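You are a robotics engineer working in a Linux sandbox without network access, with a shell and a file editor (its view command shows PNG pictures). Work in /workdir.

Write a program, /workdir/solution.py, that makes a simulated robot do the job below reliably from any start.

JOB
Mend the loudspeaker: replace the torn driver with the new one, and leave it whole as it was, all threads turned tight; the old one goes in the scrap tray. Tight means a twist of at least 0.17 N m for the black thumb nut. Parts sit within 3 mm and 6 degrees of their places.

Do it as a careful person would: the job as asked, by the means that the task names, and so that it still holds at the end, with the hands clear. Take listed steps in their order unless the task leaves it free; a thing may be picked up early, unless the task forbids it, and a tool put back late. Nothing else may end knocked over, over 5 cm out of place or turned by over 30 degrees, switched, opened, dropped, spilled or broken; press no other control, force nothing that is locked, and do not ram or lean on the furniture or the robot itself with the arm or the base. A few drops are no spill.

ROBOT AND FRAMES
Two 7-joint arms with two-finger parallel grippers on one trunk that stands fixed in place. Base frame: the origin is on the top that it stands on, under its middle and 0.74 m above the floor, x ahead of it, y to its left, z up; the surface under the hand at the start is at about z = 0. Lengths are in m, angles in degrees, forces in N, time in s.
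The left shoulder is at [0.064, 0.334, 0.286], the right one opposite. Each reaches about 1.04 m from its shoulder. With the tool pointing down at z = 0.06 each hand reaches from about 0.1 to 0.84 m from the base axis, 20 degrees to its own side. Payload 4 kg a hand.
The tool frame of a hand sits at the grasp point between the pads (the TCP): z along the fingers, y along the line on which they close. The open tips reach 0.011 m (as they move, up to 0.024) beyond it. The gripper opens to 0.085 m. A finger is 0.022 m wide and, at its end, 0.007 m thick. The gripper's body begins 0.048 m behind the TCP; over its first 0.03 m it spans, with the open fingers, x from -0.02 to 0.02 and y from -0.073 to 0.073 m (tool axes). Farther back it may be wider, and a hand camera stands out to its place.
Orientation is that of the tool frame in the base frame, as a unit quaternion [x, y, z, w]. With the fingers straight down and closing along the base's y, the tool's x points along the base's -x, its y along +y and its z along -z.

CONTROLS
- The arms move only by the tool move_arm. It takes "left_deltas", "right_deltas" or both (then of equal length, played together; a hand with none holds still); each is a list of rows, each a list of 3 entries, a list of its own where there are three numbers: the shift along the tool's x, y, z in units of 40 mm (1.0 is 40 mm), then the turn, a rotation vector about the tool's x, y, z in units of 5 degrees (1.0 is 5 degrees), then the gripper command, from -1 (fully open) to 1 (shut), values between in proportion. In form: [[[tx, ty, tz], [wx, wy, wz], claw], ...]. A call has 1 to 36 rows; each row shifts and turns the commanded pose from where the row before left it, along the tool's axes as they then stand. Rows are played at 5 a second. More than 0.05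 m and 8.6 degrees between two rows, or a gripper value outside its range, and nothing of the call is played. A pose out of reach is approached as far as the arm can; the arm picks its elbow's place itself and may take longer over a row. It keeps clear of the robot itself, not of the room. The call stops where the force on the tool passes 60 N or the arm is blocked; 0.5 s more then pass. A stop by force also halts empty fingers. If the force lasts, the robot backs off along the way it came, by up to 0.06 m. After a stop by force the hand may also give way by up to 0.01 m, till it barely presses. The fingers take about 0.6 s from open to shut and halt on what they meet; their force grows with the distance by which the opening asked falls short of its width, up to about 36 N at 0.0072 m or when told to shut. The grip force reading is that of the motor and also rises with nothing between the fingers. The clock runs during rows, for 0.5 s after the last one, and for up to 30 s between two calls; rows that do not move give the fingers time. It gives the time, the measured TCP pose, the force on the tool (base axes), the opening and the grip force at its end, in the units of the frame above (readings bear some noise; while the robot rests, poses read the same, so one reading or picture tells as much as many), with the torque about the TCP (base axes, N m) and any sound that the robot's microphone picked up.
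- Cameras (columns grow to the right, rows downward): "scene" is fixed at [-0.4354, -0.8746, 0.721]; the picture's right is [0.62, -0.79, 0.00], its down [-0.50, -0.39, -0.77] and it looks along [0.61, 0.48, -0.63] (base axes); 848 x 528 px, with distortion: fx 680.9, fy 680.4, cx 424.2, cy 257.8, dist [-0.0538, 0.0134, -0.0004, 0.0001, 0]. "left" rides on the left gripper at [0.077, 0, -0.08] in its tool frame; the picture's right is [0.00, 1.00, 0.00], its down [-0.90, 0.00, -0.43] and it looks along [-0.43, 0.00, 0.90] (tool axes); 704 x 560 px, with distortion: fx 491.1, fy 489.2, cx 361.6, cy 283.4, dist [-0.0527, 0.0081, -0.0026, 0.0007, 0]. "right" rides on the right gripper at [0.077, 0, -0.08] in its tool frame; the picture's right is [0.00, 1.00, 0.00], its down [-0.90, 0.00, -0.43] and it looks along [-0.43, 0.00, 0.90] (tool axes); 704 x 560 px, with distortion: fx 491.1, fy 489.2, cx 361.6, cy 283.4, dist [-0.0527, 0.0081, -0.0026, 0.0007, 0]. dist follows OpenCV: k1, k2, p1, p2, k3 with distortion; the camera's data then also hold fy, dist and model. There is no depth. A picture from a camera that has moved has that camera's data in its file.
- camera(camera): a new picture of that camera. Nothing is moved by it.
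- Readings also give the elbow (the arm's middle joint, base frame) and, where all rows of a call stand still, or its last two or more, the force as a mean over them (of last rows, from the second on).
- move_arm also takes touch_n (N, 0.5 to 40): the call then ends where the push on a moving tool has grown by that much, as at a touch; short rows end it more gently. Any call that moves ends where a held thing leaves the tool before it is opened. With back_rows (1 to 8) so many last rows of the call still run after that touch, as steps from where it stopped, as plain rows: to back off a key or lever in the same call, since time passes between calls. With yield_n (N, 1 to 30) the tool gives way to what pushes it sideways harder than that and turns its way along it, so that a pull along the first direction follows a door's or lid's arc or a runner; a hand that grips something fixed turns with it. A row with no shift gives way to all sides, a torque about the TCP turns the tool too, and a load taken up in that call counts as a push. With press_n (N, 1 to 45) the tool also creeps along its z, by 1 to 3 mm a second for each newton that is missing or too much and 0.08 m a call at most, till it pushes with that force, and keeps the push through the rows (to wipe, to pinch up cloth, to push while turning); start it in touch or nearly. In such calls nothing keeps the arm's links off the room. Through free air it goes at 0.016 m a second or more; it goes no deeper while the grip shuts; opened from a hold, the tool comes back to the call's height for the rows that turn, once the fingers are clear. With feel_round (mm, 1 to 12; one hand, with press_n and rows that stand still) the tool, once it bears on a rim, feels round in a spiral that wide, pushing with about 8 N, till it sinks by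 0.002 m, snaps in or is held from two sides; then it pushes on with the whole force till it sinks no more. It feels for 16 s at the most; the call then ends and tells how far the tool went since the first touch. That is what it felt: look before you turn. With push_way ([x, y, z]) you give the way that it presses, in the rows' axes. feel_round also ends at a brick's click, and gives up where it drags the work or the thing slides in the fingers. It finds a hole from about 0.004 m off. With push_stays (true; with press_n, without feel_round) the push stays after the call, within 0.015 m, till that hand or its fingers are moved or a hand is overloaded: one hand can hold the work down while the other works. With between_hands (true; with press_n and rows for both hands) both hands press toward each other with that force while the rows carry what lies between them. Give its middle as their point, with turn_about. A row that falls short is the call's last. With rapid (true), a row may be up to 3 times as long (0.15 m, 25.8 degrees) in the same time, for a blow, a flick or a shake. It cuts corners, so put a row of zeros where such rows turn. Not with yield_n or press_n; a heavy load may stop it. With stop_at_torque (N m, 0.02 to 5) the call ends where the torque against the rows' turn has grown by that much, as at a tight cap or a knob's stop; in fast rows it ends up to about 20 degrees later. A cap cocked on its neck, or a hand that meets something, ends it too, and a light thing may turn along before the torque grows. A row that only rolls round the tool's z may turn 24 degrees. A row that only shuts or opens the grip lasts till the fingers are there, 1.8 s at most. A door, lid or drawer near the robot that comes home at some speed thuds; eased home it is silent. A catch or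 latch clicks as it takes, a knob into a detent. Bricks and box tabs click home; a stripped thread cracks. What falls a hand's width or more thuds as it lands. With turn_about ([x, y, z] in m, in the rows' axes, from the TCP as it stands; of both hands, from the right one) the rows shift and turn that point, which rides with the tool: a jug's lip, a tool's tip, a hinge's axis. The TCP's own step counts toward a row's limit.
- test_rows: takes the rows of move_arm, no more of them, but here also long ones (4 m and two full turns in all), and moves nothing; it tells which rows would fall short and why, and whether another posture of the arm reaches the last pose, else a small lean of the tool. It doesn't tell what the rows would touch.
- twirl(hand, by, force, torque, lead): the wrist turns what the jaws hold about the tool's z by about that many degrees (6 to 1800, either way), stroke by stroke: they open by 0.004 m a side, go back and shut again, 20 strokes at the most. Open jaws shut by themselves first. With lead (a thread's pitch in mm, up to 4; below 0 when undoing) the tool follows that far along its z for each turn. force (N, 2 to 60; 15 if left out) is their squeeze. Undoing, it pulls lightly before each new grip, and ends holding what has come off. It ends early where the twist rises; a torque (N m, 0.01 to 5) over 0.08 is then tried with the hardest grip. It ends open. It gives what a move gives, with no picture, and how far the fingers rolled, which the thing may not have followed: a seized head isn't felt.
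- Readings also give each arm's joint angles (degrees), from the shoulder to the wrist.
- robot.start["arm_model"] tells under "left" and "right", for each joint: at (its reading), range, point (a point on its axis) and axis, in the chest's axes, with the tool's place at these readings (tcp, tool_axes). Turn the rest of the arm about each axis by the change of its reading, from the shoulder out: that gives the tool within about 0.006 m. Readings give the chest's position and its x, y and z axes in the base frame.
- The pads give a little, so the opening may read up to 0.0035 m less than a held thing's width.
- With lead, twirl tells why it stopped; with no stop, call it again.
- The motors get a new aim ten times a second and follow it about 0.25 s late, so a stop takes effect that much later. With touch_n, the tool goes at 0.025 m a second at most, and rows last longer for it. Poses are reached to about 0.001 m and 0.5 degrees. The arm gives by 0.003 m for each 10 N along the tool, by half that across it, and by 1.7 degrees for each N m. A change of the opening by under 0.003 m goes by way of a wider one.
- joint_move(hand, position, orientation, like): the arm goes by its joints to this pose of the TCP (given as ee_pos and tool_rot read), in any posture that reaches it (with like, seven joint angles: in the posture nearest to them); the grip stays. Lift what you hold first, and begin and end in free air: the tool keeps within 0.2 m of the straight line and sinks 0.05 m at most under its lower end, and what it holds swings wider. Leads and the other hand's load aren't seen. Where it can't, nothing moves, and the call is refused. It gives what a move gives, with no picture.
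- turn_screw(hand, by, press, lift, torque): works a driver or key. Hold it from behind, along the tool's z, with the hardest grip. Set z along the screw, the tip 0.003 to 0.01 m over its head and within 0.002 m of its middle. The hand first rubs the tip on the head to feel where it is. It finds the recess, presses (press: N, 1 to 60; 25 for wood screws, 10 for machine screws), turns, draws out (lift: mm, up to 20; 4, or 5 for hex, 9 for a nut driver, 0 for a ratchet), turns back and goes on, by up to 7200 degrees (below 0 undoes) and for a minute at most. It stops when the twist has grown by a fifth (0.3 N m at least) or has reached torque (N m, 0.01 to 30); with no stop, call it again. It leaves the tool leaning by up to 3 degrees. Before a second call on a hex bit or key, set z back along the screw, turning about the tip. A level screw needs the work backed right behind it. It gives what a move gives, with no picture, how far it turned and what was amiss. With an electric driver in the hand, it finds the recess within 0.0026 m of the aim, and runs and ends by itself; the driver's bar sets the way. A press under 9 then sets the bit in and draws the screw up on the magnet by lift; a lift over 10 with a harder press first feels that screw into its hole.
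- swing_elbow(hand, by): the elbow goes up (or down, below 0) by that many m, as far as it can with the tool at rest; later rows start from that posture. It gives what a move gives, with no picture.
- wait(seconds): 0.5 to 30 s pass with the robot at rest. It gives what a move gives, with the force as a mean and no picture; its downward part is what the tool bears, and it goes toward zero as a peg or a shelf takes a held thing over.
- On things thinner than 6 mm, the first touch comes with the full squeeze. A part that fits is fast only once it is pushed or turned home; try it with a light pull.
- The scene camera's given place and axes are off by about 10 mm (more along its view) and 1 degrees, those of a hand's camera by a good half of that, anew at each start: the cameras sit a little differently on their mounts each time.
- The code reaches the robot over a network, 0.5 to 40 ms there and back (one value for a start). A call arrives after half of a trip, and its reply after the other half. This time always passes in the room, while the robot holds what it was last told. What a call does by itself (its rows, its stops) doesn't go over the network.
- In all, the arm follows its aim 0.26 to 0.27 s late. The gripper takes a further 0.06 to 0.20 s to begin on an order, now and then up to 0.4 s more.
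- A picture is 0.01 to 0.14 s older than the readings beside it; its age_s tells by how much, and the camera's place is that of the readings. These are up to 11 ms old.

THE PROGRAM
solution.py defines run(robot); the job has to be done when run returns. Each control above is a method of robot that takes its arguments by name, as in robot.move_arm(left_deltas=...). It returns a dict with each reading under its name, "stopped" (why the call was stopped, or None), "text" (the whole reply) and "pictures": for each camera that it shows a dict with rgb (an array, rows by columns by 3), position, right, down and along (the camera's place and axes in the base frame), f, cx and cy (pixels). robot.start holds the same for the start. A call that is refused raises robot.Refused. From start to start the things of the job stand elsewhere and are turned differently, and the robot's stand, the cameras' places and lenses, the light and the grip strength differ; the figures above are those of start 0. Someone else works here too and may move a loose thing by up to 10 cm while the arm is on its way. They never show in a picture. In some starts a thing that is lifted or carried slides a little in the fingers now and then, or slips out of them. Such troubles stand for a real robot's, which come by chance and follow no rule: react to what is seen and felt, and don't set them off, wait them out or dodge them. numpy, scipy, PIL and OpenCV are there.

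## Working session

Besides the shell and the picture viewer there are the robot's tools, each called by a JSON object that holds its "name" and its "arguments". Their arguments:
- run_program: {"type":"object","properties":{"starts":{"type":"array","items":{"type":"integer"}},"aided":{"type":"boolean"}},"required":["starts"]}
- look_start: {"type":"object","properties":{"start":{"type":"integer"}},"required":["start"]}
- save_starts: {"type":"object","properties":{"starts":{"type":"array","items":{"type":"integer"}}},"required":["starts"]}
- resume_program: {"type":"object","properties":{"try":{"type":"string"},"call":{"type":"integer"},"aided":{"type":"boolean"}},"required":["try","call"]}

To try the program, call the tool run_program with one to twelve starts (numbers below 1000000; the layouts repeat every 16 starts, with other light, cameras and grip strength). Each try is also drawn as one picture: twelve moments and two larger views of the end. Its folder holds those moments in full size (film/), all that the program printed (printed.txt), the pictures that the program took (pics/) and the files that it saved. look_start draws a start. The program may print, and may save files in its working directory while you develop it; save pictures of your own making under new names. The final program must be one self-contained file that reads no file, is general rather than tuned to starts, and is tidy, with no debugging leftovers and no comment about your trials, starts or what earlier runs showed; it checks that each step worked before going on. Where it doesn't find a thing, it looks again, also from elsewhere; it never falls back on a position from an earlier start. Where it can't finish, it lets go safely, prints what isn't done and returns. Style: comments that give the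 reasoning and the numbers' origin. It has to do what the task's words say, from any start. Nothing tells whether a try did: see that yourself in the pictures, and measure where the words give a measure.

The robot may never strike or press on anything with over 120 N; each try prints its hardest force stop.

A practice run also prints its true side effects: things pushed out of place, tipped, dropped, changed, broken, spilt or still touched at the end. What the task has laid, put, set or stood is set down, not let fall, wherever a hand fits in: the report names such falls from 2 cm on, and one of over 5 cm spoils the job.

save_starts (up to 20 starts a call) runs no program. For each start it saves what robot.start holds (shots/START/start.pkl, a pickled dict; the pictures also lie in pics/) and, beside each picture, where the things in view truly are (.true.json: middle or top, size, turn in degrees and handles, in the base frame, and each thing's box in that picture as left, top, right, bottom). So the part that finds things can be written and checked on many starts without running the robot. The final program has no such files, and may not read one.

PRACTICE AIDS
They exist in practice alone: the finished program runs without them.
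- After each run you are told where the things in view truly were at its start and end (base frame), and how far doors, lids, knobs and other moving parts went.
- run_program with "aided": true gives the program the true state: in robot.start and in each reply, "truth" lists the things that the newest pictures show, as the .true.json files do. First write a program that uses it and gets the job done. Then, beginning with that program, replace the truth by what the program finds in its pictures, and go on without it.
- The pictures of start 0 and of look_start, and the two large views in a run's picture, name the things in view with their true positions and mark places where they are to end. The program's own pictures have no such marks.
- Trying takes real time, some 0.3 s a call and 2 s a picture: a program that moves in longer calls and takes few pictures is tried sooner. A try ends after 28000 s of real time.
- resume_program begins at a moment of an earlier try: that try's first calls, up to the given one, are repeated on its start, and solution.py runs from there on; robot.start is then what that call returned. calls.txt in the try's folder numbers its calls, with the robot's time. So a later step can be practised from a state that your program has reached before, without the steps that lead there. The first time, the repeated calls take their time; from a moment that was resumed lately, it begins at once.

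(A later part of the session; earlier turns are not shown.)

```bash
cd /workdir; for s in 273 275 278 299; do echo == $s; awk '/STEP 2 /{f=1} f' runs/027_start$s/log.txt | grep -e see_cabinet | head -1 | cut -c1-190; done; for s in 272 273 275 277 278 299; do echo == $s; grep -e PRINT -e FORCE -e STOP -e noway -e BUG -e SOUND -e sidestep -e plan_turning -e spin_on -e feel_round runs/027_start$s/log.txt | cut -c1-130; done
```

```text
== 273
 277.7   see_cabinet True [0.98] [ 175.1 -182.1] 261.15 | err [-0.6 -0.1  0. ] yaw 0.1 tilt 0
== 275
 284.1   see_cabinet True [0.99] [ 216.7 -256.3] 259.02 | err [ 0.1 -0.   0. ] yaw 0.0 tilt 0
== 278
 275.0   see_cabinet True [0.91] [ 216.9 -275.7] 308.42 | err [-0.3  0.1  0. ] yaw -0.6 tilt 0
== 299
 265.2   see_cabinet True [0.61] [  92.1 -150.3] 144.23 | err [-0.  -0.9  0. ] yaw 0.2 tilt 0
== 272
 115.8   plan_turning nut 1 right tilt 0.0 -191..1 at 1
 321.2   plan_turning nut 2 right tilt -5.0 -114..-34 at -58
 452.9    FORCE [1.4, 6.2, 6.7] [0.0112, -0.5127, 0.1358]
 612.3   plan_turning nut 3 right tilt 0.0 -117..59 at -109
 950.1    noway: the new driver has slid in the fingers
1066.2   plan_turning nut 1 right tilt 0.0 -182..10 at 2
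1081.2   plan_turning nut 1 right tilt 0.1 -182..10 at 2
1315.2   spin_on True -107
1317.7   plan_turning nut 2 right tilt -5.0 -115..-35 at -59
1331.5   plan_turning nut 2 right tilt -4.8 -115..-35 at -59
== 273
 271.4   plan_turning nut 1 left tilt 0.0 -193..-1 at -9
 470.4   plan_turning nut 2 left tilt 0.0 -174..18 at -70
 671.6   plan_turning nut 3 left tilt 0.0 -73..79 at 7
1133.4   plan_turning nut 1 left tilt 0.0 -169..23 at -9
1161.1   plan_turning nut 1 left tilt 0.2 -169..23 at -9
1387.6   spin_on True -104
1390.1   plan_turning nut 2 left tilt 0.0 -174..18 at -70
1406.9   plan_turning nut 2 left tilt 0.1 -174..18 at -70
== 275
 275.6 PRINT Trying to pull the loudspeaker clear: the loudspeaker does not slide
 280.5   plan_turning nut 1 left tilt 0.0 -168..24 at -8
 479.3   plan_turning nut 2 left tilt 0.0 -115..77 at -67
 687.2   plan_turning nut 3 left tilt 0.0 -102..74 at 18
1129.5   plan_turning nut 1 left tilt 0.0 -167..25 at -15
1146.8   plan_turning nut 1 left tilt -0.1 -167..25 at -15
1369.2   spin_on True -82
1371.9   plan_turning nut 2 left tilt 0.0 -115..77 at -67
1385.4   plan_turning nut 2 left tilt 0.0 -115..77 at -67
== 277
 145.8   plan_turning nut 1 right tilt 0.0 -76..116 at -12
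 226.0   plan_turning nut 1 right tilt 0.0 -76..116 at -12
 447.5   plan_turning nut 2 right tilt 0.0 -27..165 at 109
 648.7   plan_turning nut 3 right tilt 0.0 -75..117 at 45
1090.3   plan_turning nut 1 right tilt 0.0 -76..116 at -12
1108.2   plan_turning nut 1 right tilt 0.2 -76..116 at -12
1348.2   spin_on True -116
1350.7   plan_turning nut 2 left tilt 0.0 -128..64 at -72
1384.8   plan_turning nut 2 left tilt 0.1 -128..64 at -72
== 278
 261.0 PRINT Trying to pull the loudspeaker clear: the loudspeaker does not slide
 264.2   plan_turning nut 1 left tilt 0.0 -160..32 at -144
 465.2   plan_turning nut 2 left tilt 0.0 -87..81 at -15
 672.8   plan_turning nut 3 left tilt 0.0 -124..68 at -84
1108.6   plan_turning nut 1 left tilt 0.0 -160..32 at -144
1126.1   plan_turning nut 1 left tilt 0.2 -168..24 at -144
1366.3   spin_on True -88
1369.3   plan_turning nut 2 left tilt 0.0 -87..81 at -15
1384.8   plan_turning nut 2 left tilt -0.1 -87..81 at -15
1400.6   feel_round (176.3 -258.2 136.1 y-14.8 t-0.1) stopped in row 2 (left hand): it sank and bears again, or is held from two s
== 299
 258.9   plan_turning nut 1 left tilt 0.0 -33..71 at 47
 501.8   plan_turning nut 2 left tilt 0.0 -193..-1 at -9
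 703.9   plan_turning nut 3 left tilt 0.0 -160..32 at -72
1185.1   plan_turning nut 1 left tilt 0.0 -33..71 at 47
1203.5   plan_turning nut 1 left tilt -0.0 -33..71 at 47
1488.0   spin_on True -106
1491.4   plan_turning nut 2 left tilt 0.0 -201..-9 at -9
1512.1   plan_turning nut 2 left tilt 0.3 -193..-1 at -9
1531.5   feel_round (133.2 -156.4 135.0 y-9.1 t0.8) stopped in row 2 (left hand): it sank and bears again, or is held from two sid
```

```bash
cd /workdir; cat dev/src/f_scout.py; grep -n home dev/src/[a-e]_*.py
```

```text
# ---------------------------------------------------------------- finding things

def camera_poses(target, yaws, tilts, distances, sides=0):
    """Tool poses that show target at some distances, and some focal lengths to the side. It is
    held a little above the picture's middle, clear of the fingers."""
    yaw, tilt, distance, side = np.stack(np.meshgrid(yaws, tilts, distances, sides), -1).reshape(-1, 4).T
    sight = np.c_[side, np.full(len(side), -0.06), np.ones(len(side))] * distance[:, None]
    return poses_with(CAMERA + sight @ CAMERA_AXES.T, target, yaw, tilt), np.c_[distance, side]


class Scout(Pilot):
    """Finds the things of the job in the cameras' pictures, and finds them again."""

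    def hide_arms(self, picture, pieces):
        """The links' shapes are rough, so what has a colour within them is not hidden."""
        picture.hidden |= picture.cover(pieces + STANDS) & ~(picture.wood | picture.red | picture.yellow)

    def look(self, arm):
        """A hand camera's picture, with the robot and what the hand holds left out."""
        picture = Picture(self.robot.camera(camera=arm.side)["pictures"][arm.side], arm.mount)
        arm.read_camera(picture.data)
        picture.hidden |= picture.cover([piece @ arm.axes.T + arm.place for piece in hand_pieces(arm.width)[:4]])
        if arm.hold:
            self.see_hold(arm, picture)
        self.hide_arms(picture, arm.covers()[:1] + self.other(arm).covers())
        return picture

    def hints(self, thing):
        """Where the scene camera, which is good to a few cm, sees something like it."""
        picture = Picture(self.robot.camera(camera="scene")["pictures"]["scene"])
        self.hide_arms(picture, [piece for arm in self.arms for piece in arm.covers()])
        tone = table_tone([picture], PROBES)
        if tone is None:
            return []
        table, middle = picture.table(tone), np.array([0.15, 0])
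        if thing is self.bench.new:
            return yellow_cones(picture, table, middle, 0.85)[:3]
        outline, colour, period = (BOX, picture.wood, 90) if thing is BOX else (TRAY, picture.red, 180)
        return [pose[:2] for _, pose in find_boxes(picture, outline, colour, table, middle, 0.85, period)[:3]]

    def view(self, target, distances, close=False, unlike=()):
        """Take a hand's camera to where it sees target well, and from another side than some
        earlier pictures; returns the arm and its picture."""
        poses, sights = camera_poses(target, np.arange(-180, 180, 15), (-15, 0, 12, 25, 35), distances)
        eyes = placed(CAMERA[None], poses)[:, 0]
        against = 8 * self.bench.screens(eyes, target) - poses[:, 4] / 25 + 15 * sights[:, 0]
        for picture in unlike:    # lines of sight 35 degrees apart give a good depth
            apart = length((eyes - target) / sights[:, :1] - (picture.place - target) / length(picture.place - target))
            against += 10 * np.maximum(1 - apart / 0.6, 0)
        # No look is worth going where the hand might touch something. A lost part may stand
        # on the grille, 0.14 high.
        clear = self.bench.suspicion(placed(np.concatenate(hand_pieces(FULL_OPENING)), poses)) == 0
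        against[poses[:, 2] < np.where(clear & close, 0.18, HIGH)] = np.inf
        arms = [arm for arm in self.arms if arm.hold] or [arm for arm in self.arms if arm.mount.any() or not close]

        def go():
            options = []
            for arm in arms:
                own = arm.unwound(poses)
                # A change of arms takes time; the first to work is the one that is nearer.
                change = 4 * (arm is not self.busy) if self.busy else 20 * length(target[:2] - arm.column)
                rolled = ((own[:, 3] - arm.outward(own)) / 150) ** 2    # which makes the elbow drift
                cost = self.cost(arm, own, arm.width) + arm.effort(own) + against + change + rolled
                options.append((cost.min(), arm, own[cost.argmin()]))
            cost, arm, pose = min(options, key=lambda option: option[0])
            if np.isinf(cost):
                raise NoWay("no camera gets there")
            self.travel(arm, pose)
            return arm, self.look(arm)
        return persist(go)

    def roam(self, spots):
        """Pictures from high above some spots, each with its bare table, which goes on the map."""
        for spot in spots:
            target = np.r_[spot[:2], 0]
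            cell = cell_of(target)
            if from_stands(target) < 0.02 or (self.bench.steepest[cell] > 0.8 and self.bench.leeway[0][cell] < -0.08):
                continue
            try:
                arm, picture = self.view(target, (0.44, 0.48, 0.54))
            except NoWay:
                continue
            if arm.tone is None:
                probes = [circle(radius, 0, spot[:2]) for radius in (0.1, 0.14, 0.18)]
                arm.tone = table_tone([picture], np.concatenate([PROBES, *probes]))
            if arm.tone is not None:
                table = picture.table(arm.tone)
                self.bench.carve(picture, table)
                yield picture, table

    def search(self, thing, last):
        """Pictures of ever more places where a thing may be: where it was, where the scene
        camera hints at it, and all round the cabinet (or the robot, if that isn't known)."""
        def spots():
            if last is not None:
                yield last
            hints = self.hints(thing) if thing in (BOX, TRAY, self.bench.new) else []
            yield from hints
            for spot in hints[:1] if last is None else [last]:
                yield from circle(0.12, 0, spot[:2], 4)
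            if self.bench.cabinet is None:
                for arm in self.arms:
                    yield from arm.column + 0.22 * heading(arm.outward(arm.pose) + np.array([0, 55, -55, -110, 110]))
            else:
                for radius, count in ((0.2, 6), (0.38, 10)):
                    yield from circle(radius, 0, self.bench.cabinet[:2], count)
        return self.roam(spots())

    def see_cabinet(self, picture):
        pose, share = None, 0
        # If it has slid along two of its edges, those still fit; so the others are looked for too.
        for shift in (np.zeros(3), *circle(0.01, 0, count=4) @ spin(self.bench.cabinet[2]).T):
            values, fits = fit([picture], [BOX], upright_at(0), self.bench.cabinet + shift, (0.01, 0.01, 5))
            if fits > share + 0.05:
                pose, share = values, fits
            if share > 0.88:
                break
        if share > 0.6:
            self.bench.set_cabinet(pose)
        return share > 0.6

    def see_tray(self, picture):
        pose, share = fit([picture], [TRAY], upright_at(0), self.bench.tray, (0.01, 0.01, 5))
        if share > 0.55:
            self.bench.tray = pose
        return share > 0.55

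    def see_part(self, picture, part):
        foot, yaw, share = fit_part(picture, part.kind, part.foot, part.yaw)
        if share > FITS:
            part.foot, part.yaw = foot, yaw
        return share > FITS

    def see_hold(self, arm, picture):
        """Measure how the part sits in the fingers, and keep it out of the rest of the picture."""
        hold = arm.hold
        if not arm.grips(hold.kind):
            raise Dropped(f"{hold.part.name} is not in the fingers")
        hold.sure = not hold.kind.lean and fit_hold(picture, hold, arm.axes, arm.place)
        picture.hidden |= picture.cover(hold.kind.placed(arm.axes @ hold.axes(), arm.place + arm.axes @ hold.foot))

    def find_cabinet(self):
        bench = self.bench
        for picture, table in self.search(BOX, bench.cabinet):
            for _, guess in find_boxes(picture, BOX, picture.wood, table, picture.place, 0.5, 90):
                # The camera may still be 1 cm off its given place, so the height is left open.
                pose, share = fit([picture], [BOX], upright_at(0), np.r_[guess, 0], (0.01, 0.01, 8, 0.008))
                # The box looks the same from four sides; only one has no wood where the studs are.
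                feet = np.concatenate([circle(0.001, CABINET_TOP + 0.002, stud, 6) for stud in STUDS])
                wood = [picture.sample(picture.wood, feet @ spin(pose[2] + turn).T + pose[[0, 1, 3]], 0.5).mean()
                        for turn in (0, 90, 180, 270)]
                if share > 0.55 and abs(pose[3]) < 0.025 and np.diff(np.sort(wood))[0] > 0.2:
                    bench.set_cabinet(pose[:3] + (0, 0, 90 * np.argmin(wood)))
                    bench.refresh()
                    return
        raise Trouble("the cabinet is not to be seen")

    def spot_tray(self, picture, table):
        for _, guess in find_boxes(picture, TRAY, picture.red, table, picture.place, 0.5, 180):
            pose, share = fit([picture], [TRAY], upright_at(0), np.r_[guess, 0], (0.01, 0.01, 8, 0.008))
            if share > 0.55 and abs(pose[3]) < 0.025:
                self.bench.tray = pose[:3]
                return True
        return False

    def find_tray(self):
        if not any(self.spot_tray(*seen) for seen in self.search(TRAY, self.bench.tray)):
            raise Trouble("the scrap tray is not to be seen")
        self.bench.refresh()

    def traces(self, picture, table, part):
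        """The pixels that may be a lost part's. What else looks like it is hidden."""
        bench, kind = self.bench, part.kind.upright
        alike = [TERMINALS @ spin(bench.cabinet[2]).T + bench.in_cabinet(np.zeros(3))]
        for other in bench.parts:
            if other.foot is not None and (other.kind is NUT or not other.mounted):
                alike += other.kind.placed(spin(other.yaw), other.foot)
        if kind is RING:
            alike.append(TRAY.pieces[0] @ spin(bench.tray[2]).T + np.r_[bench.tray[:2], 0])
        picture.hidden |= picture.cover(alike)
        traces = picture.red if kind is RING else ~(table | picture.wood | picture.red)
        if kind in (NUT, DRIVER):    # lit from above, black is hardly darker than the table
            span = int(2 * kind.width * picture.focal[0] / picture.place[2])
            traces = np.clip(picture.darkness(span) / 0.3 - 0.3, picture.yellow, 1) * ~(picture.wood | picture.red)
        return traces * (picture.hidden == 0)

    def likely(self, picture, table, part, near, reach):
        """Spots where the part may be, each after a score that is over 0.7 for most true ones."""
        bench, kind = self.bench, part.kind.upright
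        if not part.handled:
            return [(1 - length(spot[:2] - near[:2]) / 2, spot) for spot in yellow_cones(picture, table, near, reach)]
        traces, covered = self.traces(picture, table, part), ndimage.binary_erosion(bench.large, iterations=2)
        cabinet = np.r_[BOX.pieces[0], drum(GRILLE.radius, 0, 0.11)] @ spin(bench.cabinet[2]).T
        ours = table | picture.red | (picture.cover([cabinet + bench.in_cabinet(np.zeros(3))]) > 0)

        def around(image, points):
            return picture.sample(image, points[..., None, :] + circle(kind.radius + 0.02, 0, count=12), 0.6).mean(-1)

        def allowed(z, points):    # at the rim of floor or leaflet, half of what lies round is not plain
            rests = (np.abs(bench.ground(points) - z) < 0.01) & ~covered[cell_of(points)]
            return rests * np.clip(around(ours | picture.wood, points) / 0.3 - 1.6, 0, 1)

        def score(spot):    # the dark gap to the table next door has edges like a part's
            middle = spot + UP * kind.height / 2
            return tumbles([picture], kind, middle, [kind.lies])[0][0] - 0.4 * max(0.8 - around(ours, middle), 0)
        # A ring, seen edge-on, fills a quarter of its patch.
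        spots = [np.r_[spot, z] for z in (0, CABINET_TOP) for spot in seeds(
            picture, traces, z + kind.height / 2, 1.1 * kind.width, near, reach, 0.2, partial(allowed, z))]
        return [(score(spot), spot) for spot in spots]

    def examine(self, part, spot):
        """Look closely at a spot; True if the part is there. One that has been handled may rest
        anyhow and on anything, which takes pictures from three sides to tell."""
        bench, kind, pictures, traces = self.bench, part.kind.upright, [], []
        for _ in range(3 if part.handled else 1):
            arm, picture = self.view(spot + UP * 0.02, (0.2, 0.24, 0.28, 0.32, 0.36, 0.44, 0.5), True, pictures)
            table = picture.smooth if arm.tone is None else picture.table(arm.tone)
            if bench.screens(picture.place[None], spot + UP * 0.02) > 0:
                picture.hidden |= picture.wood
            pictures.append(picture)
            traces.append(self.traces(picture, table, part) if part.handled else None)

        def merit(rest):    # driver and ring have nearly the same outline upside down, but not the same height
            return rest[2] - min(25 * abs(rest[0][2] - bench.ground(rest[0])), 0.1) - (rest[0][2] < -0.004)
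        if part.handled:
            rests = [rest for point in (spot + UP * kind.height / 2, *sightings(pictures, traces, kind.width, spot))
                     for rest in fit_fallen(pictures, kind, point)]
            rests += [fit_settled(pictures, fallen, np.r_[foot[:2], bench.ground(foot)], yaw)
                      for foot, yaw, _, fallen in sorted(rests, key=merit)[-4:] if kind is not GRILLE]
        else:
            rests = [(*fit_part(picture, kind, guess), kind)
                     for guess in [*yellow_cones(picture, table, spot, 0.025)[:1], spot]]
        best = max(rests, key=merit, default=None)
        if best is None or merit(best) < FITS:
            return False
        (part.foot, yaw, _, part.kind), part.examined = best, part.handled
        part.yaw += wrap(yaw - part.yaw, part.kind.period)
        if abs(part.foot[2] - bench.ground(part.foot)) < 0.003:
            part.foot[2] = bench.ground(part.foot)
        offset = part.foot - bench.in_cabinet(part.socket)
        part.mounted = part.kind is kind and length(offset[:2]) < 0.003 and offset[2] < 0.003
        bench.set_cabinet(bench.cabinet)
        return True

    def find_part(self, part, near):
        """Find a part that isn't where it was thought to be."""
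        part.lose(near)
        leads, tried = [(0.69, near)] if part.handled and near[2] <= TRAY_FLOOR else [], []    # it may still be there
        for count, (picture, table) in enumerate(self.search(part, near)):
            self.bench.refresh()
            leads += self.likely(picture, table, part, picture.place if near is None else near, 0.4)
            # The longer the search goes on, the fainter a lead that is worth a close look.
            fresh = (spot for score, spot in sorted(leads, key=lambda lead: -lead[0])
                     if score > 0.7 - 0.02 * count and all(length(spot - other) > 0.02 for other in tried))
            for spot in islice(fresh, 2):
                tried.append(spot)
                with suppress(NoWay):
                    if self.examine(part, spot):
                        return self.bench.refresh()
        raise Trouble(f"{part.name} is not to be seen")

    def calibrate(self, arm):
        """Find the camera's true seat, which is some 6 mm and 0.6 degrees from the given one:
        look at the grille's holes from very different places, and make the views agree."""
        grille = self.bench.grille
        poses, sights = camera_poses(grille.foot + UP * GRILLE.height, np.arange(-180, 180, 15),
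                                     (-12, 0, 15, 30), (0.14, 0.22), (-0.25, 0, 0.25))
        poses = arm.unwound(poses)
        cost = self.cost(arm, poses, arm.width)
        good = cost < cost.min() + 3
        poses, traits = poses[good], np.c_[poses[:, 3:] / (70, 30), sights / (0.06, 0.5)][good]
        chosen = [cost[good].argmin()] if good.any() else []
        while 0 < len(chosen) < 8:
            chosen.append(length(traits[:, None] - traits[chosen]).min(1).argmax())
        views = []
        for pose in sorted(poses[chosen], key=lambda pose: pose[3] * np.sign(poses[:, 3].mean() - arm.pose[3])):
            try:
                self.travel(arm, pose)
            except Replan:
                continue
            picture = self.look(arm)
            match = match_dots(picture, spin(grille.yaw), grille.foot, 0.035)
            if match is not None:
                views.append((picture, *match[2:]))
        if len(views) < 5:
            raise Trouble(f"the {arm.side} camera has too few views of the grille")
        leeway = np.r_[np.full(3, 0.006), np.full(3, 0.01), 0.02, 0.02, 10]
        guess = np.r_[np.zeros(6), grille.foot[:2], grille.yaw]

        def errors(scaled):
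            values, misses = guess + scaled * leeway, [scaled]
            axes, foot = upright_at(grille.foot[2])(values[6:])
            for picture, points, pixels in views:
                picture.remount(values[:6])
                misses.append((picture.pixel(points @ axes.T + foot) - pixels).ravel())
            return np.concatenate(misses)

        best = least_squares(errors, np.zeros(9), loss="soft_l1", f_scale=0.5)
        if best.fun.std() > 1:    # px; a third of that is usual
            raise Trouble("the grille moved while it was looked at")
        arm.mount = (best.x * leeway)[:6]

    def survey(self):
        """Find cabinet, tray and new driver, and the bare table between them."""
        bench = self.bench
        self.find_cabinet()
        if not self.busy.mount.any():
            self.calibrate(self.busy)
        driver = []
        for picture, table in self.roam([bench.cabinet, *circle(0.2, 0, bench.cabinet[:2], 6)]):
            self.see_cabinet(picture)
            if bench.tray is None:
                self.spot_tray(picture, table)
            driver += self.likely(picture, table, bench.new, bench.cabinet, 0.5)
            bench.refresh()
        if bench.tray is None:
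            self.find_tray()
        self.find_part(bench.new, driver[0][1] if driver else None)


dev/src/a_head.py:164:# The nut's seat is where it rests on the start of its thread; six turns of 1 mm take it home.
dev/src/d_bench.py:58:        self.home = None                   # the cabinet's, before the work on it
```

```bash
cd /workdir; cat dev/sub.py; cat dev/src/d_bench.py
```

```text
import glob
def sub(a,b):
    hits=[f for f in sorted(glob.glob('/workdir/dev/src/*.py')) if a in open(f).read()]
    assert len(hits)==1,(a,hits); s=open(hits[0]).read(); assert s.count(a)==1,(a,s.count(a)); open(hits[0],'w').write(s.replace(a,b))
# ---------------------------------------------------------------- what is known of the table

CELL, LEVEL = 0.01, 0.035
CORNER = np.array([-0.6, -1.1])
CELLS = block(*[np.arange(count) * CELL + start for count, start in zip((165, 220), CORNER)], 0).reshape(165, 220, 3)
LEVELS = 8       # 0.28 in all; the leaflet, which is the tallest thing, is 0.265 high
HIGH = 0.33      # at this height of the TCP the hand and its load pass over everything
PROBES = np.concatenate([circle(radius, 0, at) for radius in (0.08, 0.12, 0.16, 0.2, 0.25)
                         for at in (*COLUMNS.values(), (0, 0))])


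def from_post(points, at, radius, top):
    return np.maximum(length(points[..., :2] - at[:2]) - radius, points[..., 2] - top)


def from_edges(points, pose, half):
    return (np.abs((points[..., :2] - pose[:2]) @ spin(pose[2])[:2, :2]) - half).max(-1)


def from_pole(points):
    """The pole between the arms leans back by 15 degrees."""
    lean = np.clip(points[..., 2] - 0.08, 0, 0.8) * np.tan(np.radians(15))
    return np.hypot(points[..., 0] + lean, points[..., 1]) - 0.025


def from_stands(points):
    """Distance to the arms' columns, and to the pole with its foot and bracket."""
    return np.min([*(from_post(points, at, 0.047, 0.34) for at in COLUMNS.values()),
                   from_pole(points), from_post(points, np.zeros(2), 0.047, 0.07),
                   np.maximum(from_edges(points, np.array([-0.03, 0, 0]), (0.095, 0.033)), points[..., 2] - 0.12)], 0)


STANDS = [drum(0.05, 0, 0.07), block((-0.125, 0.065), (-0.035, 0.035), (0.07, 0.12)),
          np.r_[circle(0.028, 0.08), circle(0.028, 0.88, (-0.214, 0))]]    # as pictures show them


def signed_distance(inside):
    return CELL * (ndimage.distance_transform_edt(inside) - ndimage.distance_transform_edt(~inside))


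def cell_of(points):
    index = np.clip(np.rint((points[..., :2] - CORNER) / CELL).astype(int), 0, np.array(CELLS.shape[:2]) - 1)
    return index[..., 0], index[..., 1]


class Bench:
    """Where the things of the job are, and a map of the rest: the space that a camera has
    looked through onto bare table is empty, and all other space is suspect."""

    def __init__(self, open_spots):
        self.nuts = [Part(f"nut {k + 1}", NUT, np.r_[stud, NUT.seat]) for k, stud in enumerate(STUDS)]
        self.grille = Part("the grille", GRILLE, UP * GRILLE.seat)
        self.ring = Part("the spacer ring", RING, UP * RING.seat)
        self.torn = Part("the torn driver", DRIVER, UP * DRIVER.seat)
        self.new = Part("the new driver", DRIVER, UP * DRIVER.seat, mounted=False)
        self.parts = [*self.nuts, self.grille, self.ring, self.torn, self.new]
        self.cabinet = self.tray = None    # each (x, y, yaw)
        self.home = None                   # the cabinet's, before the work on it
        self.open_spots = open_spots       # places that are known to be clear of the wall
        self.empty = np.zeros((LEVELS, *CELLS.shape[:2]), bool)
        self.covered = np.ones(CELLS.shape[:2], bool)    # as the steepest look at a cell had it
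        self.steepest = np.zeros(CELLS.shape[:2])
        self.shunned = []                  # spots that turned out not to be bare
        self.refresh()

    def in_cabinet(self, socket):
        return np.r_[self.cabinet[:2], 0] + spin(self.cabinet[2]) @ socket

    def set_cabinet(self, pose):
        self.cabinet = pose
        for part in self.parts:
            if part.mounted:
                part.foot, part.yaw = self.in_cabinet(part.socket), pose[2]

    def ground(self, points):
        """The height at which a loose part would rest."""
        return (CABINET_TOP * (from_edges(points, self.cabinet, CABINET_HALF) < 0)
                + TRAY_FLOOR * (from_edges(points, self.tray, TRAY_HALF) < 0))

    def loose(self):
        return [part for part in self.parts if not part.mounted and part.foot is not None]

    def carve(self, picture, table):
        """The leaflet is a leaning sheet. A slanting look finds table under it, so the steepest
        one decides; and edge-on it is a mere line, so the table's rim counts only low down."""
        steep = picture.shows(CELLS) * picture.place[2] / length(CELLS - picture.place)
        self.covered = np.where(steep > self.steepest, picture.sample(table, CELLS) == 0, self.covered)
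        self.steepest = np.maximum(steep, self.steepest)
        inner = cv2.erode(table.astype(np.uint8), np.ones((15, 15), np.uint8))
        for level in range(LEVELS):
            self.empty[level] |= picture.sample(inner if level else table, CELLS + UP * level * LEVEL) > 0

    def footprints(self, margin):
        """The cells on or beside the things whose shape is known."""
        near = from_stands(CELLS + UP * 0.05) < margin
        if self.cabinet is not None:
            near |= from_edges(CELLS, self.cabinet, CABINET_HALF + 0.014) < margin
        if self.tray is not None:
            near |= from_edges(CELLS, self.tray, TRAY_HALF) < margin
        for part in self.loose():
            near |= from_post(CELLS, part.foot, part.kind.radius, 1) < margin
        return near

    def refresh(self):
        """Work out, level by level, how far each cell is from suspect space."""
        known = self.footprints(0.025)
        # What covers a patch 0.1 wide is none of the parts, nor its shadow.
        covered = (self.covered | ndimage.binary_closing(self.covered)) & ~known
        self.large = covered & (signed_distance(signed_distance(covered) > 0.05) > -0.08)
        self.bare = ndimage.binary_opening(ndimage.binary_closing(self.empty[0]) & ~self.large, iterations=2)
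        # Over all things only the wall is in the way, and it lies beyond the table's edge.
        # A hand, which is 0.08 wide each way, fits where it started and over the job's things,
        # and an arm is mounted with room for its shoulder to turn.
        roomy = [*self.open_spots, *(part.foot for part in self.loose()), *[self.tray] * (self.tray is not None)]
        room = [circle(radius, 0, at[:2], 12)[:, :2]
                for radius, places in ((0.08, roomy), (0.13, COLUMNS.values())) for at in places]
        if self.cabinet is not None:
            patches, _ = ndimage.label(self.bare | known)
            self.bare &= patches == patches[cell_of(self.cabinet)]
            room += [circle(0.18, 0, self.cabinet[:2], 12)[:, :2], CELLS[self.bare][:, :2]]
        corners = np.stack(cell_of(np.concatenate(room))[::-1], 1).astype(np.int32)
        room = cv2.fillConvexPoly(np.zeros(CELLS.shape[:2], np.uint8), cv2.convexHull(corners), 1) > 0
        # Small things don't overhang, so what is empty low down is empty higher up as well.
        clear = ndimage.binary_closing(np.logical_or.accumulate(self.empty | known, 0), np.ones((1, 3, 3)), 2)
        clear[:, self.large] = False
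        clear[1:] |= self.empty[1:]
        self.leeway = np.array([signed_distance(level & room) for level in [*clear, room]])

    def suspicion(self, points):
        """How near some points come to suspect space: 0 at 2 cm from it, 1 at 3 cm within."""
        level = np.clip((points[..., 2] / LEVEL).astype(int), 0, LEVELS)
        return np.maximum(0.02 - self.leeway[(level, *cell_of(points))].min(-1), 0) / 0.05

    def gaps(self, points, but):
        """For each known thing but one, how far the points are from it."""
        yield points[..., 2]
        if self.cabinet is not None:
            yield np.maximum(from_edges(points, self.cabinet, CABINET_HALF + 0.002), points[..., 2] - CABINET_TOP)
            yield from_post(points, self.in_cabinet(np.array([0, -0.06, 0])), 0.028, 0.045)    # terminals
            # A stud is thin enough to pass between the hand's points, so it is taken larger.
            for stud in STUDS:
                yield from_post(points, self.in_cabinet(np.r_[stud, 0]), 0.006, STUD_TOP + 0.008)
        if self.tray is not None:
            # Its wall is taken thicker outwards, or fingers might pinch it with what lies inside.
            yield np.maximum(np.abs(from_edges(points, self.tray, TRAY_HALF - 0.0015)) - 0.0055,
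                             points[..., 2] - TRAY_RIM)
        for part in self.parts:
            # Ring and driver lie within the studs, and the fingers go round them.
            if part is not but and part.foot is not None and (not part.mounted or part.kind in (NUT, GRILLE)):
                radius = GRILLE.width / 2 if part.kind is GRILLE and part.mounted else part.kind.radius
                yield from_post(points, part.foot, radius, part.foot[2] + part.kind.height)

    def room(self, points):
        """How far points are from where the wall may be."""
        return self.leeway[LEVELS][cell_of(points)]

    def beyond(self, poses):
        """How far the hand stands out of the room that is known to be clear of the wall."""
        points = placed(np.concatenate(hand_pieces(FULL_OPENING)), np.array(poses))
        return np.maximum(-self.room(points).min(1) - 0.015, 0)

    def walled(self, links):
        """The cost of elbow and wrist being near where the wall may be. They are 0.07 and 0.05
        in radius, and the elbow drifts by up to 0.07."""
        return ((np.maximum((0.14, 0.08) - self.room(links[:, 1:3]), 0) / 0.025) ** 2).sum(1)

    def daring(self, links):
        """Whether forearm or hand, which lie low if the hand is steep, reach into suspect space."""
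        spine = np.concatenate([np.linspace(links[:, k], links[:, k + 1], 8, axis=1) for k in (1, 2)], 1)
        girth = spine[:, :-2, None] + circle(0.05, -0.05, count=6)
        return (self.suspicion(girth).max(1) > 0.5) | (self.room(links[:, 1]) < 0.1)

    def hazard(self, poses, opening, but=None, load=(), venture=0.0):
        """The cost of the hand's nearness to things at each pose, inf where it would touch.
        venture is how far it may be beyond the known room if nothing else will do."""
        if not len(poses):
            return np.zeros(0)
        points = placed(np.concatenate([*hand_pieces(opening), *load]), poses)
        stands = from_stands(points).min(1)
        cost = np.where(stands > 0.004, 2 * (np.maximum(0.06 - stands, 0) / 0.04) ** 2, np.inf)
        for gap in self.gaps(points, but):
            gap = gap.min(1)
            cost += np.where(gap > 0.0008, (np.maximum(0.02 - gap, 0) / 0.02) ** 2, np.inf)
        beyond = self.beyond(poses)
        suspicion = self.suspicion(points)
        cost += 2 * suspicion + 10 * np.clip(suspicion - 0.6, 0, 1) + 20 * (beyond > 0)
        return np.where(beyond > venture, np.inf, cost)

    def screens(self, eyes, target):
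        """For some places of a camera: 0 if cabinet and robot leave target in the clear, and
        up to 1 as they come near to hiding it."""
        points = target + (eyes - target)[:, None] * np.linspace(0.05, 1, 20)[:, None]
        gaps = from_stands(points)
        if self.cabinet is not None and from_edges(target, self.cabinet, CABINET_HALF) > 0:
            gaps = np.minimum(gaps, np.maximum(from_edges(points, self.cabinet, CABINET_HALF), points[..., 2] - 0.1))
        return np.clip(1 - gaps.min(1) / 0.03, 0, 1)

    def spots(self, kind):
        """Bare places to park a part, and what speaks against each: little room round it, a
        long way from the cabinet, or something unknown in between (the leaflet's far side)."""
        rim = signed_distance(self.bare | self.footprints(0.02))[::2, ::2].ravel() - kind.radius
        room = signed_distance(~self.footprints(0))[::2, ::2].ravel() - kind.radius
        cells = CELLS[::2, ::2].reshape(-1, 3)
        good = self.bare[::2, ::2].ravel() & (rim > 0.015) & (room > 0.025)
        for spot in self.shunned:
            good &= length(cells - spot) > 0.05
        cells, rim, room = cells[good], rim[good], room[good]
        way = np.r_[self.cabinet[:2], 0] - cells
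        between = self.leeway[0][cell_of(cells[:, None] + way[:, None] * np.linspace(0, 1, 20)[:, None])].min(1)
        cost = (np.maximum(0.07 - rim, 0) / 0.03 + np.maximum(0.06 - room, 0) / 0.02
                + np.maximum(0.14 - from_stands(cells), 0) / 0.04 + 3 * length(way) + np.maximum(-between, 0) / 0.01)
        chosen = []
        for index in np.argsort(cost):
            if len(chosen) < 40 and (length(cells[chosen] - cells[index]) > 0.035).all():
                chosen.append(index)
        return cells[chosen], cost[chosen]
```

```bash
cd /workdir; cat dev/src/b_vision.py
```

```text
# ---------------------------------------------------------------- pictures

class Picture:
    """A picture with its camera. mount is the correction of a hand camera's seat: a shift
    and a rotation vector (radians) in the camera's axes."""

    def __init__(self, data, mount=np.zeros(6)):
        self.data = data
        self.size = np.array(data["rgb"].shape[1::-1])
        self.focal = np.array([data["f"], data.get("fy", data["f"])])
        self.middle = np.array([data["cx"], data["cy"]])
        self.dist = np.array(data.get("dist", np.zeros(5)), float)
        self.hidden = np.zeros(data["rgb"].shape[:2], np.uint8)
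        self.remount(mount)

    def remount(self, mount):
        given = Rotation.from_matrix(np.c_[self.data["right"], self.data["down"], self.data["along"]])
        self.place = np.array(self.data["position"]) + given.apply(mount[:3])
        self.axes = (given * Rotation.from_rotvec(mount[3:])).as_matrix()

    def ideal(self, points):
        """Where points would show without the lens's distortion, in focal lengths."""
        seen = (points - self.place) @ self.axes
        return seen[..., :2] / np.maximum(seen[..., 2:], 0.005)

    def pixel(self, points):
        x, y = np.moveaxis(self.ideal(points), -1, 0)
        k1, k2, p1, p2, k3 = self.dist
        r = np.minimum(x * x + y * y, 2)
        gain = 1 + r * (k1 + r * (k2 + r * k3))
        return self.middle + self.focal * np.stack(
            [x * gain + 2 * p1 * x * y + p2 * (r + 2 * x * x),
             y * gain + p1 * (r + 2 * y * y) + 2 * p2 * x * y], -1)

    def rays(self, pixels):
        matrix = np.r_[np.c_[np.diag(self.focal), self.middle], [UP]]
        ideal = cv2.undistortPoints(np.reshape(pixels, (-1, 1, 2)), matrix, self.dist)[:, 0]
        return np.c_[ideal, np.ones(len(ideal))] @ self.axes.T

    def sample(self, image, points, outside=0.0):
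        """The image's values where points show, and outside where they are not in view."""
        pixels = np.rint(self.pixel(points))
        inside = ((pixels >= 3) & (pixels < self.size - 3)).all(-1)
        column, row = np.moveaxis(np.clip(pixels, 0, self.size - 1).astype(int), -1, 0)
        return np.where(inside & (self.hidden[row, column] == 0), image[row, column], outside)

    def shows(self, points):
        return self.sample(self.hidden, points, 1) == 0

    def cover(self, pieces):
        """The pixels taken up by convex pieces, with a seam of 3 px for blur."""
        mask = np.zeros_like(self.hidden)
        for piece in pieces:
            ahead = piece[(piece - self.place) @ self.axes[:, 2] > 0.01]
            if len(ahead):
                corners = np.clip(self.pixel(ahead), -5000, 5000).astype(np.int32)
                cv2.fillConvexPoly(mask, cv2.convexHull(corners), 1)
        return cv2.dilate(mask, np.ones((7, 7), np.uint8))

    @cached_property
    def layers(self):
        """Ratios of colours, which shade and exposure leave alone, and the brightness. Blur
        shifts an edge in a ratio, but not in light and ruddy, which share a smooth scale."""
        r, g, b = cv2.split(cv2.GaussianBlur(self.data["rgb"].astype(np.float32), (0, 0), 0.8))
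        grey = (r + g + b) / 3
        scale = cv2.GaussianBlur(grey, (0, 0), 8) + 10
        warm, red = (r - b) / (r + b + 20), (r - g) / (r + g + 20)
        return {"warm": warm, "red": red, "grey": grey,
                "wood": warm - 3 * np.maximum(red - 0.5 * warm - 0.04, 0),    # warm, but not red
                "light": grey / scale, "ruddy": (r - 1.3 * g) / scale}

    # Under any of the lights, (warm, red) is about (0.35, 0.14) for the cabinet's wood,
    # (0.5, 0.08) for the new cone and (0.58, 0.53) for tray and ring; greys stay under 0.15.
    @cached_property
    def wood(self):
        warm, red = self.layers["warm"], self.layers["red"]
        return (warm > 0.2) & (red > 0.27 * warm) & (red < 0.62 * warm)

    @cached_property
    def yellow(self):
        return (self.layers["warm"] > 0.33) & (self.layers["red"] < 0.29 * self.layers["warm"])

    @cached_property
    def red(self):
        return self.layers["red"] > 0.33

    def darkness(self, span):
        """How much darker a pixel is than what lies round it, for spots under span px."""
        grey = self.layers["grey"]
        return 1 - grey / (2 + cv2.morphologyEx(grey, cv2.MORPH_CLOSE, np.ones((span, span), np.uint8)))

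    @cached_property
    def dots(self):
        """The middles of all small, dark, roundish spots."""
        _, _, stats, middles = cv2.connectedComponentsWithStats((self.darkness(23) > 0.35).astype(np.uint8))
        area = stats[:, cv2.CC_STAT_AREA]
        box = stats[:, cv2.CC_STAT_WIDTH] * stats[:, cv2.CC_STAT_HEIGHT]
        return middles[(area > 8) & (area < 350) & (area > 0.6 * box)]

    @cached_property
    def smooth(self):
        """Pixels without pattern or edge: the table has neither, floor and print have."""
        rough = cv2.GaussianBlur(np.abs(cv2.Laplacian(self.layers["light"], -1, ksize=3)), (0, 0), 2)
        return rough < max(0.05, 2 * np.percentile(rough, 20))

    @cached_property
    def tone(self):
        return cv2.GaussianBlur(self.layers["warm"], (0, 0), 2)

    def table(self, tone):
        """Pixels of bare table, whose warmth in this camera is tone. Paper, wall and robot
        are warmer by about 0.06; shadows take away less than half of the light."""
        mask = self.smooth & (np.abs(self.tone - tone) < 0.032) & (self.hidden == 0)
        if not mask.any():
            return mask
        shade = self.layers["grey"] / np.median(self.layers["grey"][mask])
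        return mask & (shade > 0.55) & (shade < 1.5)


def table_tone(pictures, probes):
    """The table's warmth, from probes most of which lie on it. It is the bluest thing there."""
    values = np.concatenate([p.sample(np.where(p.smooth & (p.layers["grey"] > 45), p.tone, np.nan),
                                      probes, np.nan) for p in pictures])
    values = values[values < 0.15]
    if len(values) < 20:
        return None
    return np.median(values[np.abs(values - np.percentile(values, 20)) < 0.025])


def silhouette(picture, piece):
    """A convex piece's rim as the camera sees it: its corners, those that follow them, and
    the outward normals in the picture."""
    ideal = picture.ideal(piece)
    first = cv2.convexHull(ideal.astype(np.float32), returnPoints=False)[:, 0]
    second = np.roll(first, -1)
    along = ideal[second] - ideal[first]
    return first, second, along[:, ::-1] * (1, -1) / (length(along)[:, None] + 1e-12)


def rim_points(picture, outline, axes, foot):
    """Points on an outline, 4 px apart, in the thing's frame, with their normals."""
    placed = [piece @ axes.T + foot for piece in outline.pieces]
    rims = [silhouette(picture, piece) for piece in placed]
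    points, normals = [], []
    for own, (first, second, normal) in list(enumerate(rims))[outline.faint:]:
        ideal = picture.ideal(placed[own])
        run = np.r_[0, np.cumsum(length(ideal[second] - ideal[first]) * picture.focal[0] + 1e-9)]
        marks = np.linspace(0, run[-1], int(min(run[-1] / 4, 400)) + 1, endpoint=False)
        side = np.searchsorted(run, marks, "right") - 1
        part = ((marks - run[side]) / np.diff(run)[side])[:, None]
        local = outline.pieces[own][first[side]] * (1 - part) + outline.pieces[own][second[side]] * part
        seen = picture.ideal(local @ axes.T + foot)
        keep = np.ones(len(local), bool)
        for other, (corners, _, outward) in enumerate(rims):
            if other != own:
                beyond = ((seen[:, None] - picture.ideal(placed[other][corners])) * outward).sum(-1)
                beyond = beyond.max(1) * picture.focal[0]
                keep &= beyond < -1 if outline.window else beyond > 1
        points.append(local[keep])
        normals.append(normal[side][keep])
    return np.concatenate(points), np.concatenate(normals)


def edge_offsets(picture, outline, pixels, normals, reach):
    """How far out along each normal the picture has its edge (px); nan where it has none."""
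    if not len(pixels):
        return np.zeros(0)
    steps = np.arange(-reach - 3, reach + 3.1, 0.5)
    lines = (pixels[:, None] + normals[:, None] * steps[:, None]).astype(np.float32)
    values = cv2.remap(picture.layers[outline.layer], lines[..., 0], lines[..., 1],
                       cv2.INTER_LINEAR, borderMode=cv2.BORDER_REPLICATE)
    fall = -2 * ndimage.gaussian_filter1d(values, 1.5, axis=1, order=1)
    fall = outline.sign * fall if outline.sign else np.abs(fall)
    peak = (fall >= np.roll(fall, 1, 1)) & (fall >= np.roll(fall, -1, 1)) & (np.abs(steps) <= reach)
    # Of two edges the nearer one is liked better. Grain alone stays under 0.015 a pixel.
    merit = np.where(peak & (fall > 0.018), fall * (1 - 0.4 * (steps / reach) ** 2), 0)
    best = np.clip(merit.argmax(1), 1, len(steps) - 2)
    before, at, after = (fall[np.arange(len(best)), best + k] for k in (-1, 0, 1))
    offsets = steps[best] + 0.25 * (before - after) / np.minimum(before - 2 * at + after, -1e-9)
    return np.where(merit.max(1) > 0, offsets, np.nan)


FITS = 0.65    # a part's outlines have a share of about 0.95 on it, and under 0.5 elsewhere


def fit(pictures, outlines, place, guess, leeway, reach=14):
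    """Lay outlines onto the edges of some pictures. place(values) gives the thing's axes and
    foot; the values stay within about leeway of guess. Returns them and the share of an
    outline's visible points that lie on an edge (0 if hardly any are visible), as a mean."""
    guess, leeway = np.array(guess, float), np.array(leeway, float)
    scaled, units = np.zeros(len(guess)), np.eye(len(guess))

    def measure(span):
        (axes, foot), *nudged = (place(guess + (scaled + nudge) * leeway) for nudge in (0, *(0.01 * units)))
        for picture, outline in product(pictures, outlines):
            points, normals = rim_points(picture, outline, axes, foot)
            visible = picture.shows(points @ axes.T + foot)
            points, normals = points[visible], normals[visible]
            pixels = picture.pixel(points @ axes.T + foot)
            slope = [((picture.pixel(points @ a.T + f) - pixels) * normals).sum(1) / 0.01 for a, f in nudged]
            yield np.transpose(slope), edge_offsets(picture, outline, pixels, normals, span)

    for span in (reach, reach, reach / 2, 4, 3):
        slope, offsets = map(np.concatenate, zip(*measure(span)))
        slope, offsets = slope[~np.isnan(offsets)], offsets[~np.isnan(offsets)]
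        step = np.zeros(len(guess))
        for scale in np.geomspace(span, span / 4, 5):    # points far off the rest fade out
            weight = 1 / (1 + ((offsets - slope @ step) / scale) ** 2) ** 2
            step = np.linalg.solve((slope.T * weight) @ slope + units, (slope.T * weight) @ offsets - scaled)
        scaled = scaled + step
    shares = [np.mean(np.abs(offsets) < 1.5) if len(offsets) > 5 else 0.0 for _, offsets in measure(3)]
    return guess + scaled * leeway, np.mean(shares)


def upright_at(z):
    """place() for an upright thing with its foot at height z; the values are x, y, and if
    wanted the yaw and a rise."""
    return lambda values: (spin(sum(values[2:3])), np.array([*values[:2], z + sum(values[3:])]))


def match_dots(picture, axes, foot, reach):
    """Find the grille's holes within reach of where a pose has them. Returns the grille's
    shift and turn in that pose's frame, and the matched DOTS with their pixels; or None."""
    if len(picture.dots) < 30:
        return None
    eye, rays = (picture.place - foot) @ axes, picture.rays(picture.dots) @ axes
    spots = (eye + rays * (GRILLE.height - eye[2]) / rays[:, 2:])[:, :2]
    tree, best = cKDTree(spots), None
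    pattern = np.c_[DOTS[:, :2], np.ones(len(DOTS))]
    crowded = tree.query_ball_point(spots, 4.6 * DOT_STEP, return_length=True) >= 30
    # Any hole may pass for the middle one, so the true middle must get its chance to outdo it.
    for middle in spots[crowded & (length(spots) < reach + 4 * DOT_STEP)]:
        # Round the middle hole lies a hexagon, which gives the scale and the turn.
        gaps, nearest = tree.query(middle, 7)
        six = np.exp(6j * np.radians(bearing(spots[nearest[1:]] - middle))).sum()
        turn, scale = np.degrees(np.angle(six)) / 6 - 30, gaps[1:].mean() / DOT_STEP
        turn = wrap(turn, 60)
        if not 0.8 < scale < 1.2:
            continue
        mapping = np.r_[scale * spin(turn)[:2, :2].T, [middle]]
        for count in (19, 37, 61, 61):
            gaps, nearest = tree.query(pattern[:count] @ mapping)
            hit = np.flatnonzero(gaps < 0.0011)
            if len(hit) < 10:
                break
            mapping = np.linalg.lstsq(pattern[hit], spots[nearest[hit]], rcond=None)[0]
        if len(hit) >= (34 if best is None else len(best[2]) + 1):
            best = middle, turn, DOTS[hit], picture.dots[nearest[hit]]
    return best if best is not None and length(best[0]) < reach else None


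def fit_dots(picture, place, guess, leeway, points, pixels):
    def errors(scaled):
        axes, foot = place(guess + scaled * leeway)
        return np.r_[(picture.pixel(points @ axes.T + foot) - pixels).ravel(), scaled]
    return guess + least_squares(errors, np.zeros(len(guess)), loss="soft_l1").x * leeway


def peaks(grid, rich, size, least):
    """The places of a grid, size apart and the best first, at which rich is over least."""
    found = []
    while rich.max() > least and len(found) < 20:
        apart = length(grid - grid[rich.argmax()])
        found.append(grid[(apart < 0.7 * size) & (rich > 0.9 * rich.max())].mean(0))
        rich = rich * (apart >= size)
    return found


def seeds(picture, image, z, size, near, reach, least, allowed=lambda points: True):
    """Places within reach of near where a patch of that size at height z is rich in image."""
    line = np.arange(-reach - size, reach + size, size / 6)
    grid = block(near[0] + line, near[1] + line, z)
    rich = ndimage.uniform_filter(picture.sample(image, grid).reshape(len(line), -1), 5).ravel()
    rich *= (length(grid[:, :2] - near[:2]) < reach) * allowed(grid)
    return [spot[:2] for spot in peaks(grid, rich, size, least)]


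def beside(picture, outline, axes, foot, distance):
    """Points that show that far outside an outline (inside, if distance is below 0)."""
    points, normals = rim_points(picture, outline, axes, foot)
    keep = slice(None, None, max(1, len(points) // 40))
    return points[keep] @ axes.T + foot + distance * normals[keep] @ picture.axes[:, :2].T


def find_boxes(picture, outline, colour, table, near, reach, period):
    """Cabinets or trays within reach of near, as (score, (x, y, yaw)), the best first. The
    colour must fill the outline, and round it must be table: that rules out the leaflet's
    drawings and the wooden table next door. period is the shape's symmetry."""
    found = []
    shifts = block(*[np.arange(-0.06, 0.061, 0.006)] * 2, 0)[:, None]
    around = table.astype(np.float32) - colour
    for seed in seeds(picture, colour, 0.7 * outline.pieces[0][:, 2].max(), 0.1, near, reach, 0.25):
        best = (0, None)
        seam = max(0.011, 9 * length(picture.place - np.r_[seed, 0]) / picture.focal[0])
        for yaw in range(0, period, 10):
            inner, outer = (beside(picture, outline, spin(yaw), np.r_[seed, 0], d) for d in (-0.007, seam))
            score = (np.maximum(picture.sample(around, outer + shifts, 0.3).mean(1), 0)
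                     * picture.sample(colour, inner + shifts, 0.3).mean(1))
            if score.max() > best[0]:
                best = score.max(), np.r_[seed + shifts[score.argmax(), 0, :2], yaw]
        if best[0] > 0.2:
            found.append(best)
    found.sort(key=lambda item: -item[0])
    return [(score, pose) for k, (score, pose) in enumerate(found)
            if all(length(pose[:2] - other[:2]) > 0.12 for _, other in found[:k])]


def yellow_cones(picture, table, near, reach):
    """Feet of what may be the new driver; unlike those in the leaflet it has table round it."""
    return [np.r_[spot, 0] for spot in seeds(picture, picture.yellow, 0.032, 0.036, near, reach, 0.3)
            if picture.sample(table, circle(0.055, 0, spot), 0.5).mean() > 0.3]


def fit_part(picture, kind, foot, yaw=0.0, reach=14):
    """The foot and yaw of a part close to foot and yaw, and how well it fits there (to 1)."""
    if kind is GRILLE:
        match = match_dots(picture, spin(yaw), foot, reach * 0.0006)
        if match is None:
            return foot, yaw, 0.0
        guess = np.r_[foot[:2] + spin(yaw)[:2, :2] @ match[0], yaw + match[1]]
        values = fit_dots(picture, upright_at(foot[2]), guess, np.array([0.01, 0.01, 10]), *match[2:])
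        # The holes repeat every 60 degrees and the lugs every 120: see which way these lie.
        turns = (0, -60 * np.sign(match[1] or 1))
        lugs = [fit([picture], [LUGS], upright_at(foot[2]), values + (0, 0, turn), (1e-5, 1e-5, 0.01), 4)[1]
                for turn in turns]
        return np.r_[values[:2], foot[2]], values[2] + turns[int(lugs[1] > lugs[0] + 0.08)], 1.0
    values, share = fit([picture], kind.outlines, upright_at(foot[2]), np.r_[foot[:2], yaw],
                        (0.01, 0.01, 20 if kind.period > 5 else 1e-6), reach)
    return np.r_[values[:2], foot[2]], values[2], share


def sightings(pictures, images, size, spot):
    """Points near spot, at any height up to the nuts' tops, where pictures from different
    sides agree that a thing of that size is rich in their images."""
    line = np.arange(-0.045, 0.046, 0.003)
    grid = block(spot[0] + line, spot[1] + line, np.arange(0.006, 0.14, 0.004))
    votes = []
    for picture, image in zip(pictures, images):
        pixels = int(0.9 * size * picture.focal[0] / length(picture.place - spot))
        votes.append(picture.sample(cv2.blur(image.astype(np.float32), (pixels, pixels)), grid, 0.2))
    return peaks(grid, np.mean(votes, 0), size, 0.25)[:2]


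def tumbling(start, middle):
    """place() for a part whose axes are near those of the rotation start. The values are the
    place of the point of its z axis at height middle, and a rotation vector."""
    def place(values):
        axes = (start * Rotation.from_rotvec(values[3:], degrees=True)).as_matrix()
        return axes, values[:3] - axes @ UP * middle
    return place


def tumbles(pictures, kind, point, leans):
    """Try a part's outline on its foot, on its head and at some leans, at all yaws and at small
    shifts about a point. Returns (share of it on sharp edges, place(), its values) for each turn,
    the best first. Across 4 mm a shadow changes the light by under 0.05, an edge by 0.25 or more."""
    line, body, found = np.linspace(-0.42, 0.42, 17) * kind.width, kind.body, []
    shifts = block(line, line, line[::2] if len(pictures) > 1 else 0)
    middle = np.concatenate(body.pieces[body.faint:])[:, 2].mean()
    images = [np.where(picture.hidden, np.nan, picture.layers[body.layer]) for picture in pictures]
    moves = [np.float32(picture.pixel(point + shifts[:, None]) - picture.pixel(point)) for picture in pictures]
    periods = {lean: kind.leaning(lean).period for lean in (0, 180, *leans)}
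    for angles in [(yaw, lean, ROLL) for lean, end in periods.items() for yaw in range(0, end, max(end // 18, 5))]:
        place, share = tumbling(Rotation.from_euler("ZYZ", angles, degrees=True), middle), 0
        for picture, image, move in zip(pictures, images, moves):
            seams = (beside(picture, body, *place(np.r_[point, 0, 0, 0]), out) for out in (-0.002, 0.002))
            inner, outer = (cv2.remap(image, np.float32(picture.pixel(seam)) + move, None, cv2.INTER_NEAREST,
                                      borderValue=np.nan) for seam in seams)
            step = body.sign * (inner - outer) if body.sign else np.abs(inner - outer)
            share += np.nan_to_num(np.clip((step - 0.05) / 0.2, 0, 1), nan=0.25).mean(1) / len(pictures)
        found.append((share.max(), place, np.r_[point + shifts[share.argmax()], 0, 0, 0]))
    return sorted(found, key=lambda item: -item[0])


def fit_fallen(pictures, kind, point):
    """The ways in which a part may rest about some point, each as its foot, its yaw, how well
    it fits, and its kind."""
    def rest(axes, foot, share):
        leaning = kind.leaning(np.degrees(np.arccos(np.clip(axes[2, 2], -1, 1))))
        yaw = bearing(axes[:, {0: 0, 180: 1}.get(leaning.lean, 2)])
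        return foot + axes[:, 2] * kind.waist - UP * leaning.waist, yaw, share, leaning

    for picture in pictures * (kind is GRILLE):    # if its holes show, their spacing tells how high it lies
        match = match_dots(picture, np.eye(3), point - UP * kind.waist, 0.05)
        if match is not None:
            place, guess = tumbling(Rotation.identity(), kind.waist), np.r_[point + np.r_[match[0], 0], 0, 0, match[1]]
            foot, yaw, share, leaning = rest(*place(fit_dots(
                picture, place, guess, np.array([0.03, 0.03, 0.03, 15, 15, 10]), *match[2:])), 1.0)
            yield *((foot, yaw, share) if leaning.lean else fit_part(picture, kind, foot, yaw)), leaning
    leeway = (0.005, 0.005, 0.005, 15, 15, 15 if kind.period > 5 else 1e-6)
    for _, place, guess in tumbles(pictures, kind, point, (25, 50, 77, 103, 130, 155))[:10]:
        values, share = fit(pictures, [kind.body], place, guess, leeway, 8)
        if kind is not GRILLE or place(values)[0][2, 2] < 0.85:    # nearer upright, its holes show
            yield rest(*place(values), share)


def fit_settled(pictures, kind, foot, yaw):
    """The same for the way of resting on level ground that is nearest to a fallen kind's. With
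    fewer values to fit, it meets fewer edges by chance; so it counts for a tenth more."""
    level = kind.leaning(min((0, kind.lies, 180), key=lambda lean: abs(lean - kind.lean)))
    values, share = fit(pictures, [level.body], upright_at(foot[2]), np.r_[foot[:2], yaw],
                        (0.005, 0.005, 15 if level.period > 5 else 1e-6), 8)
    return np.r_[values[:2], foot[2]], values[2], 1.1 * share, level
```

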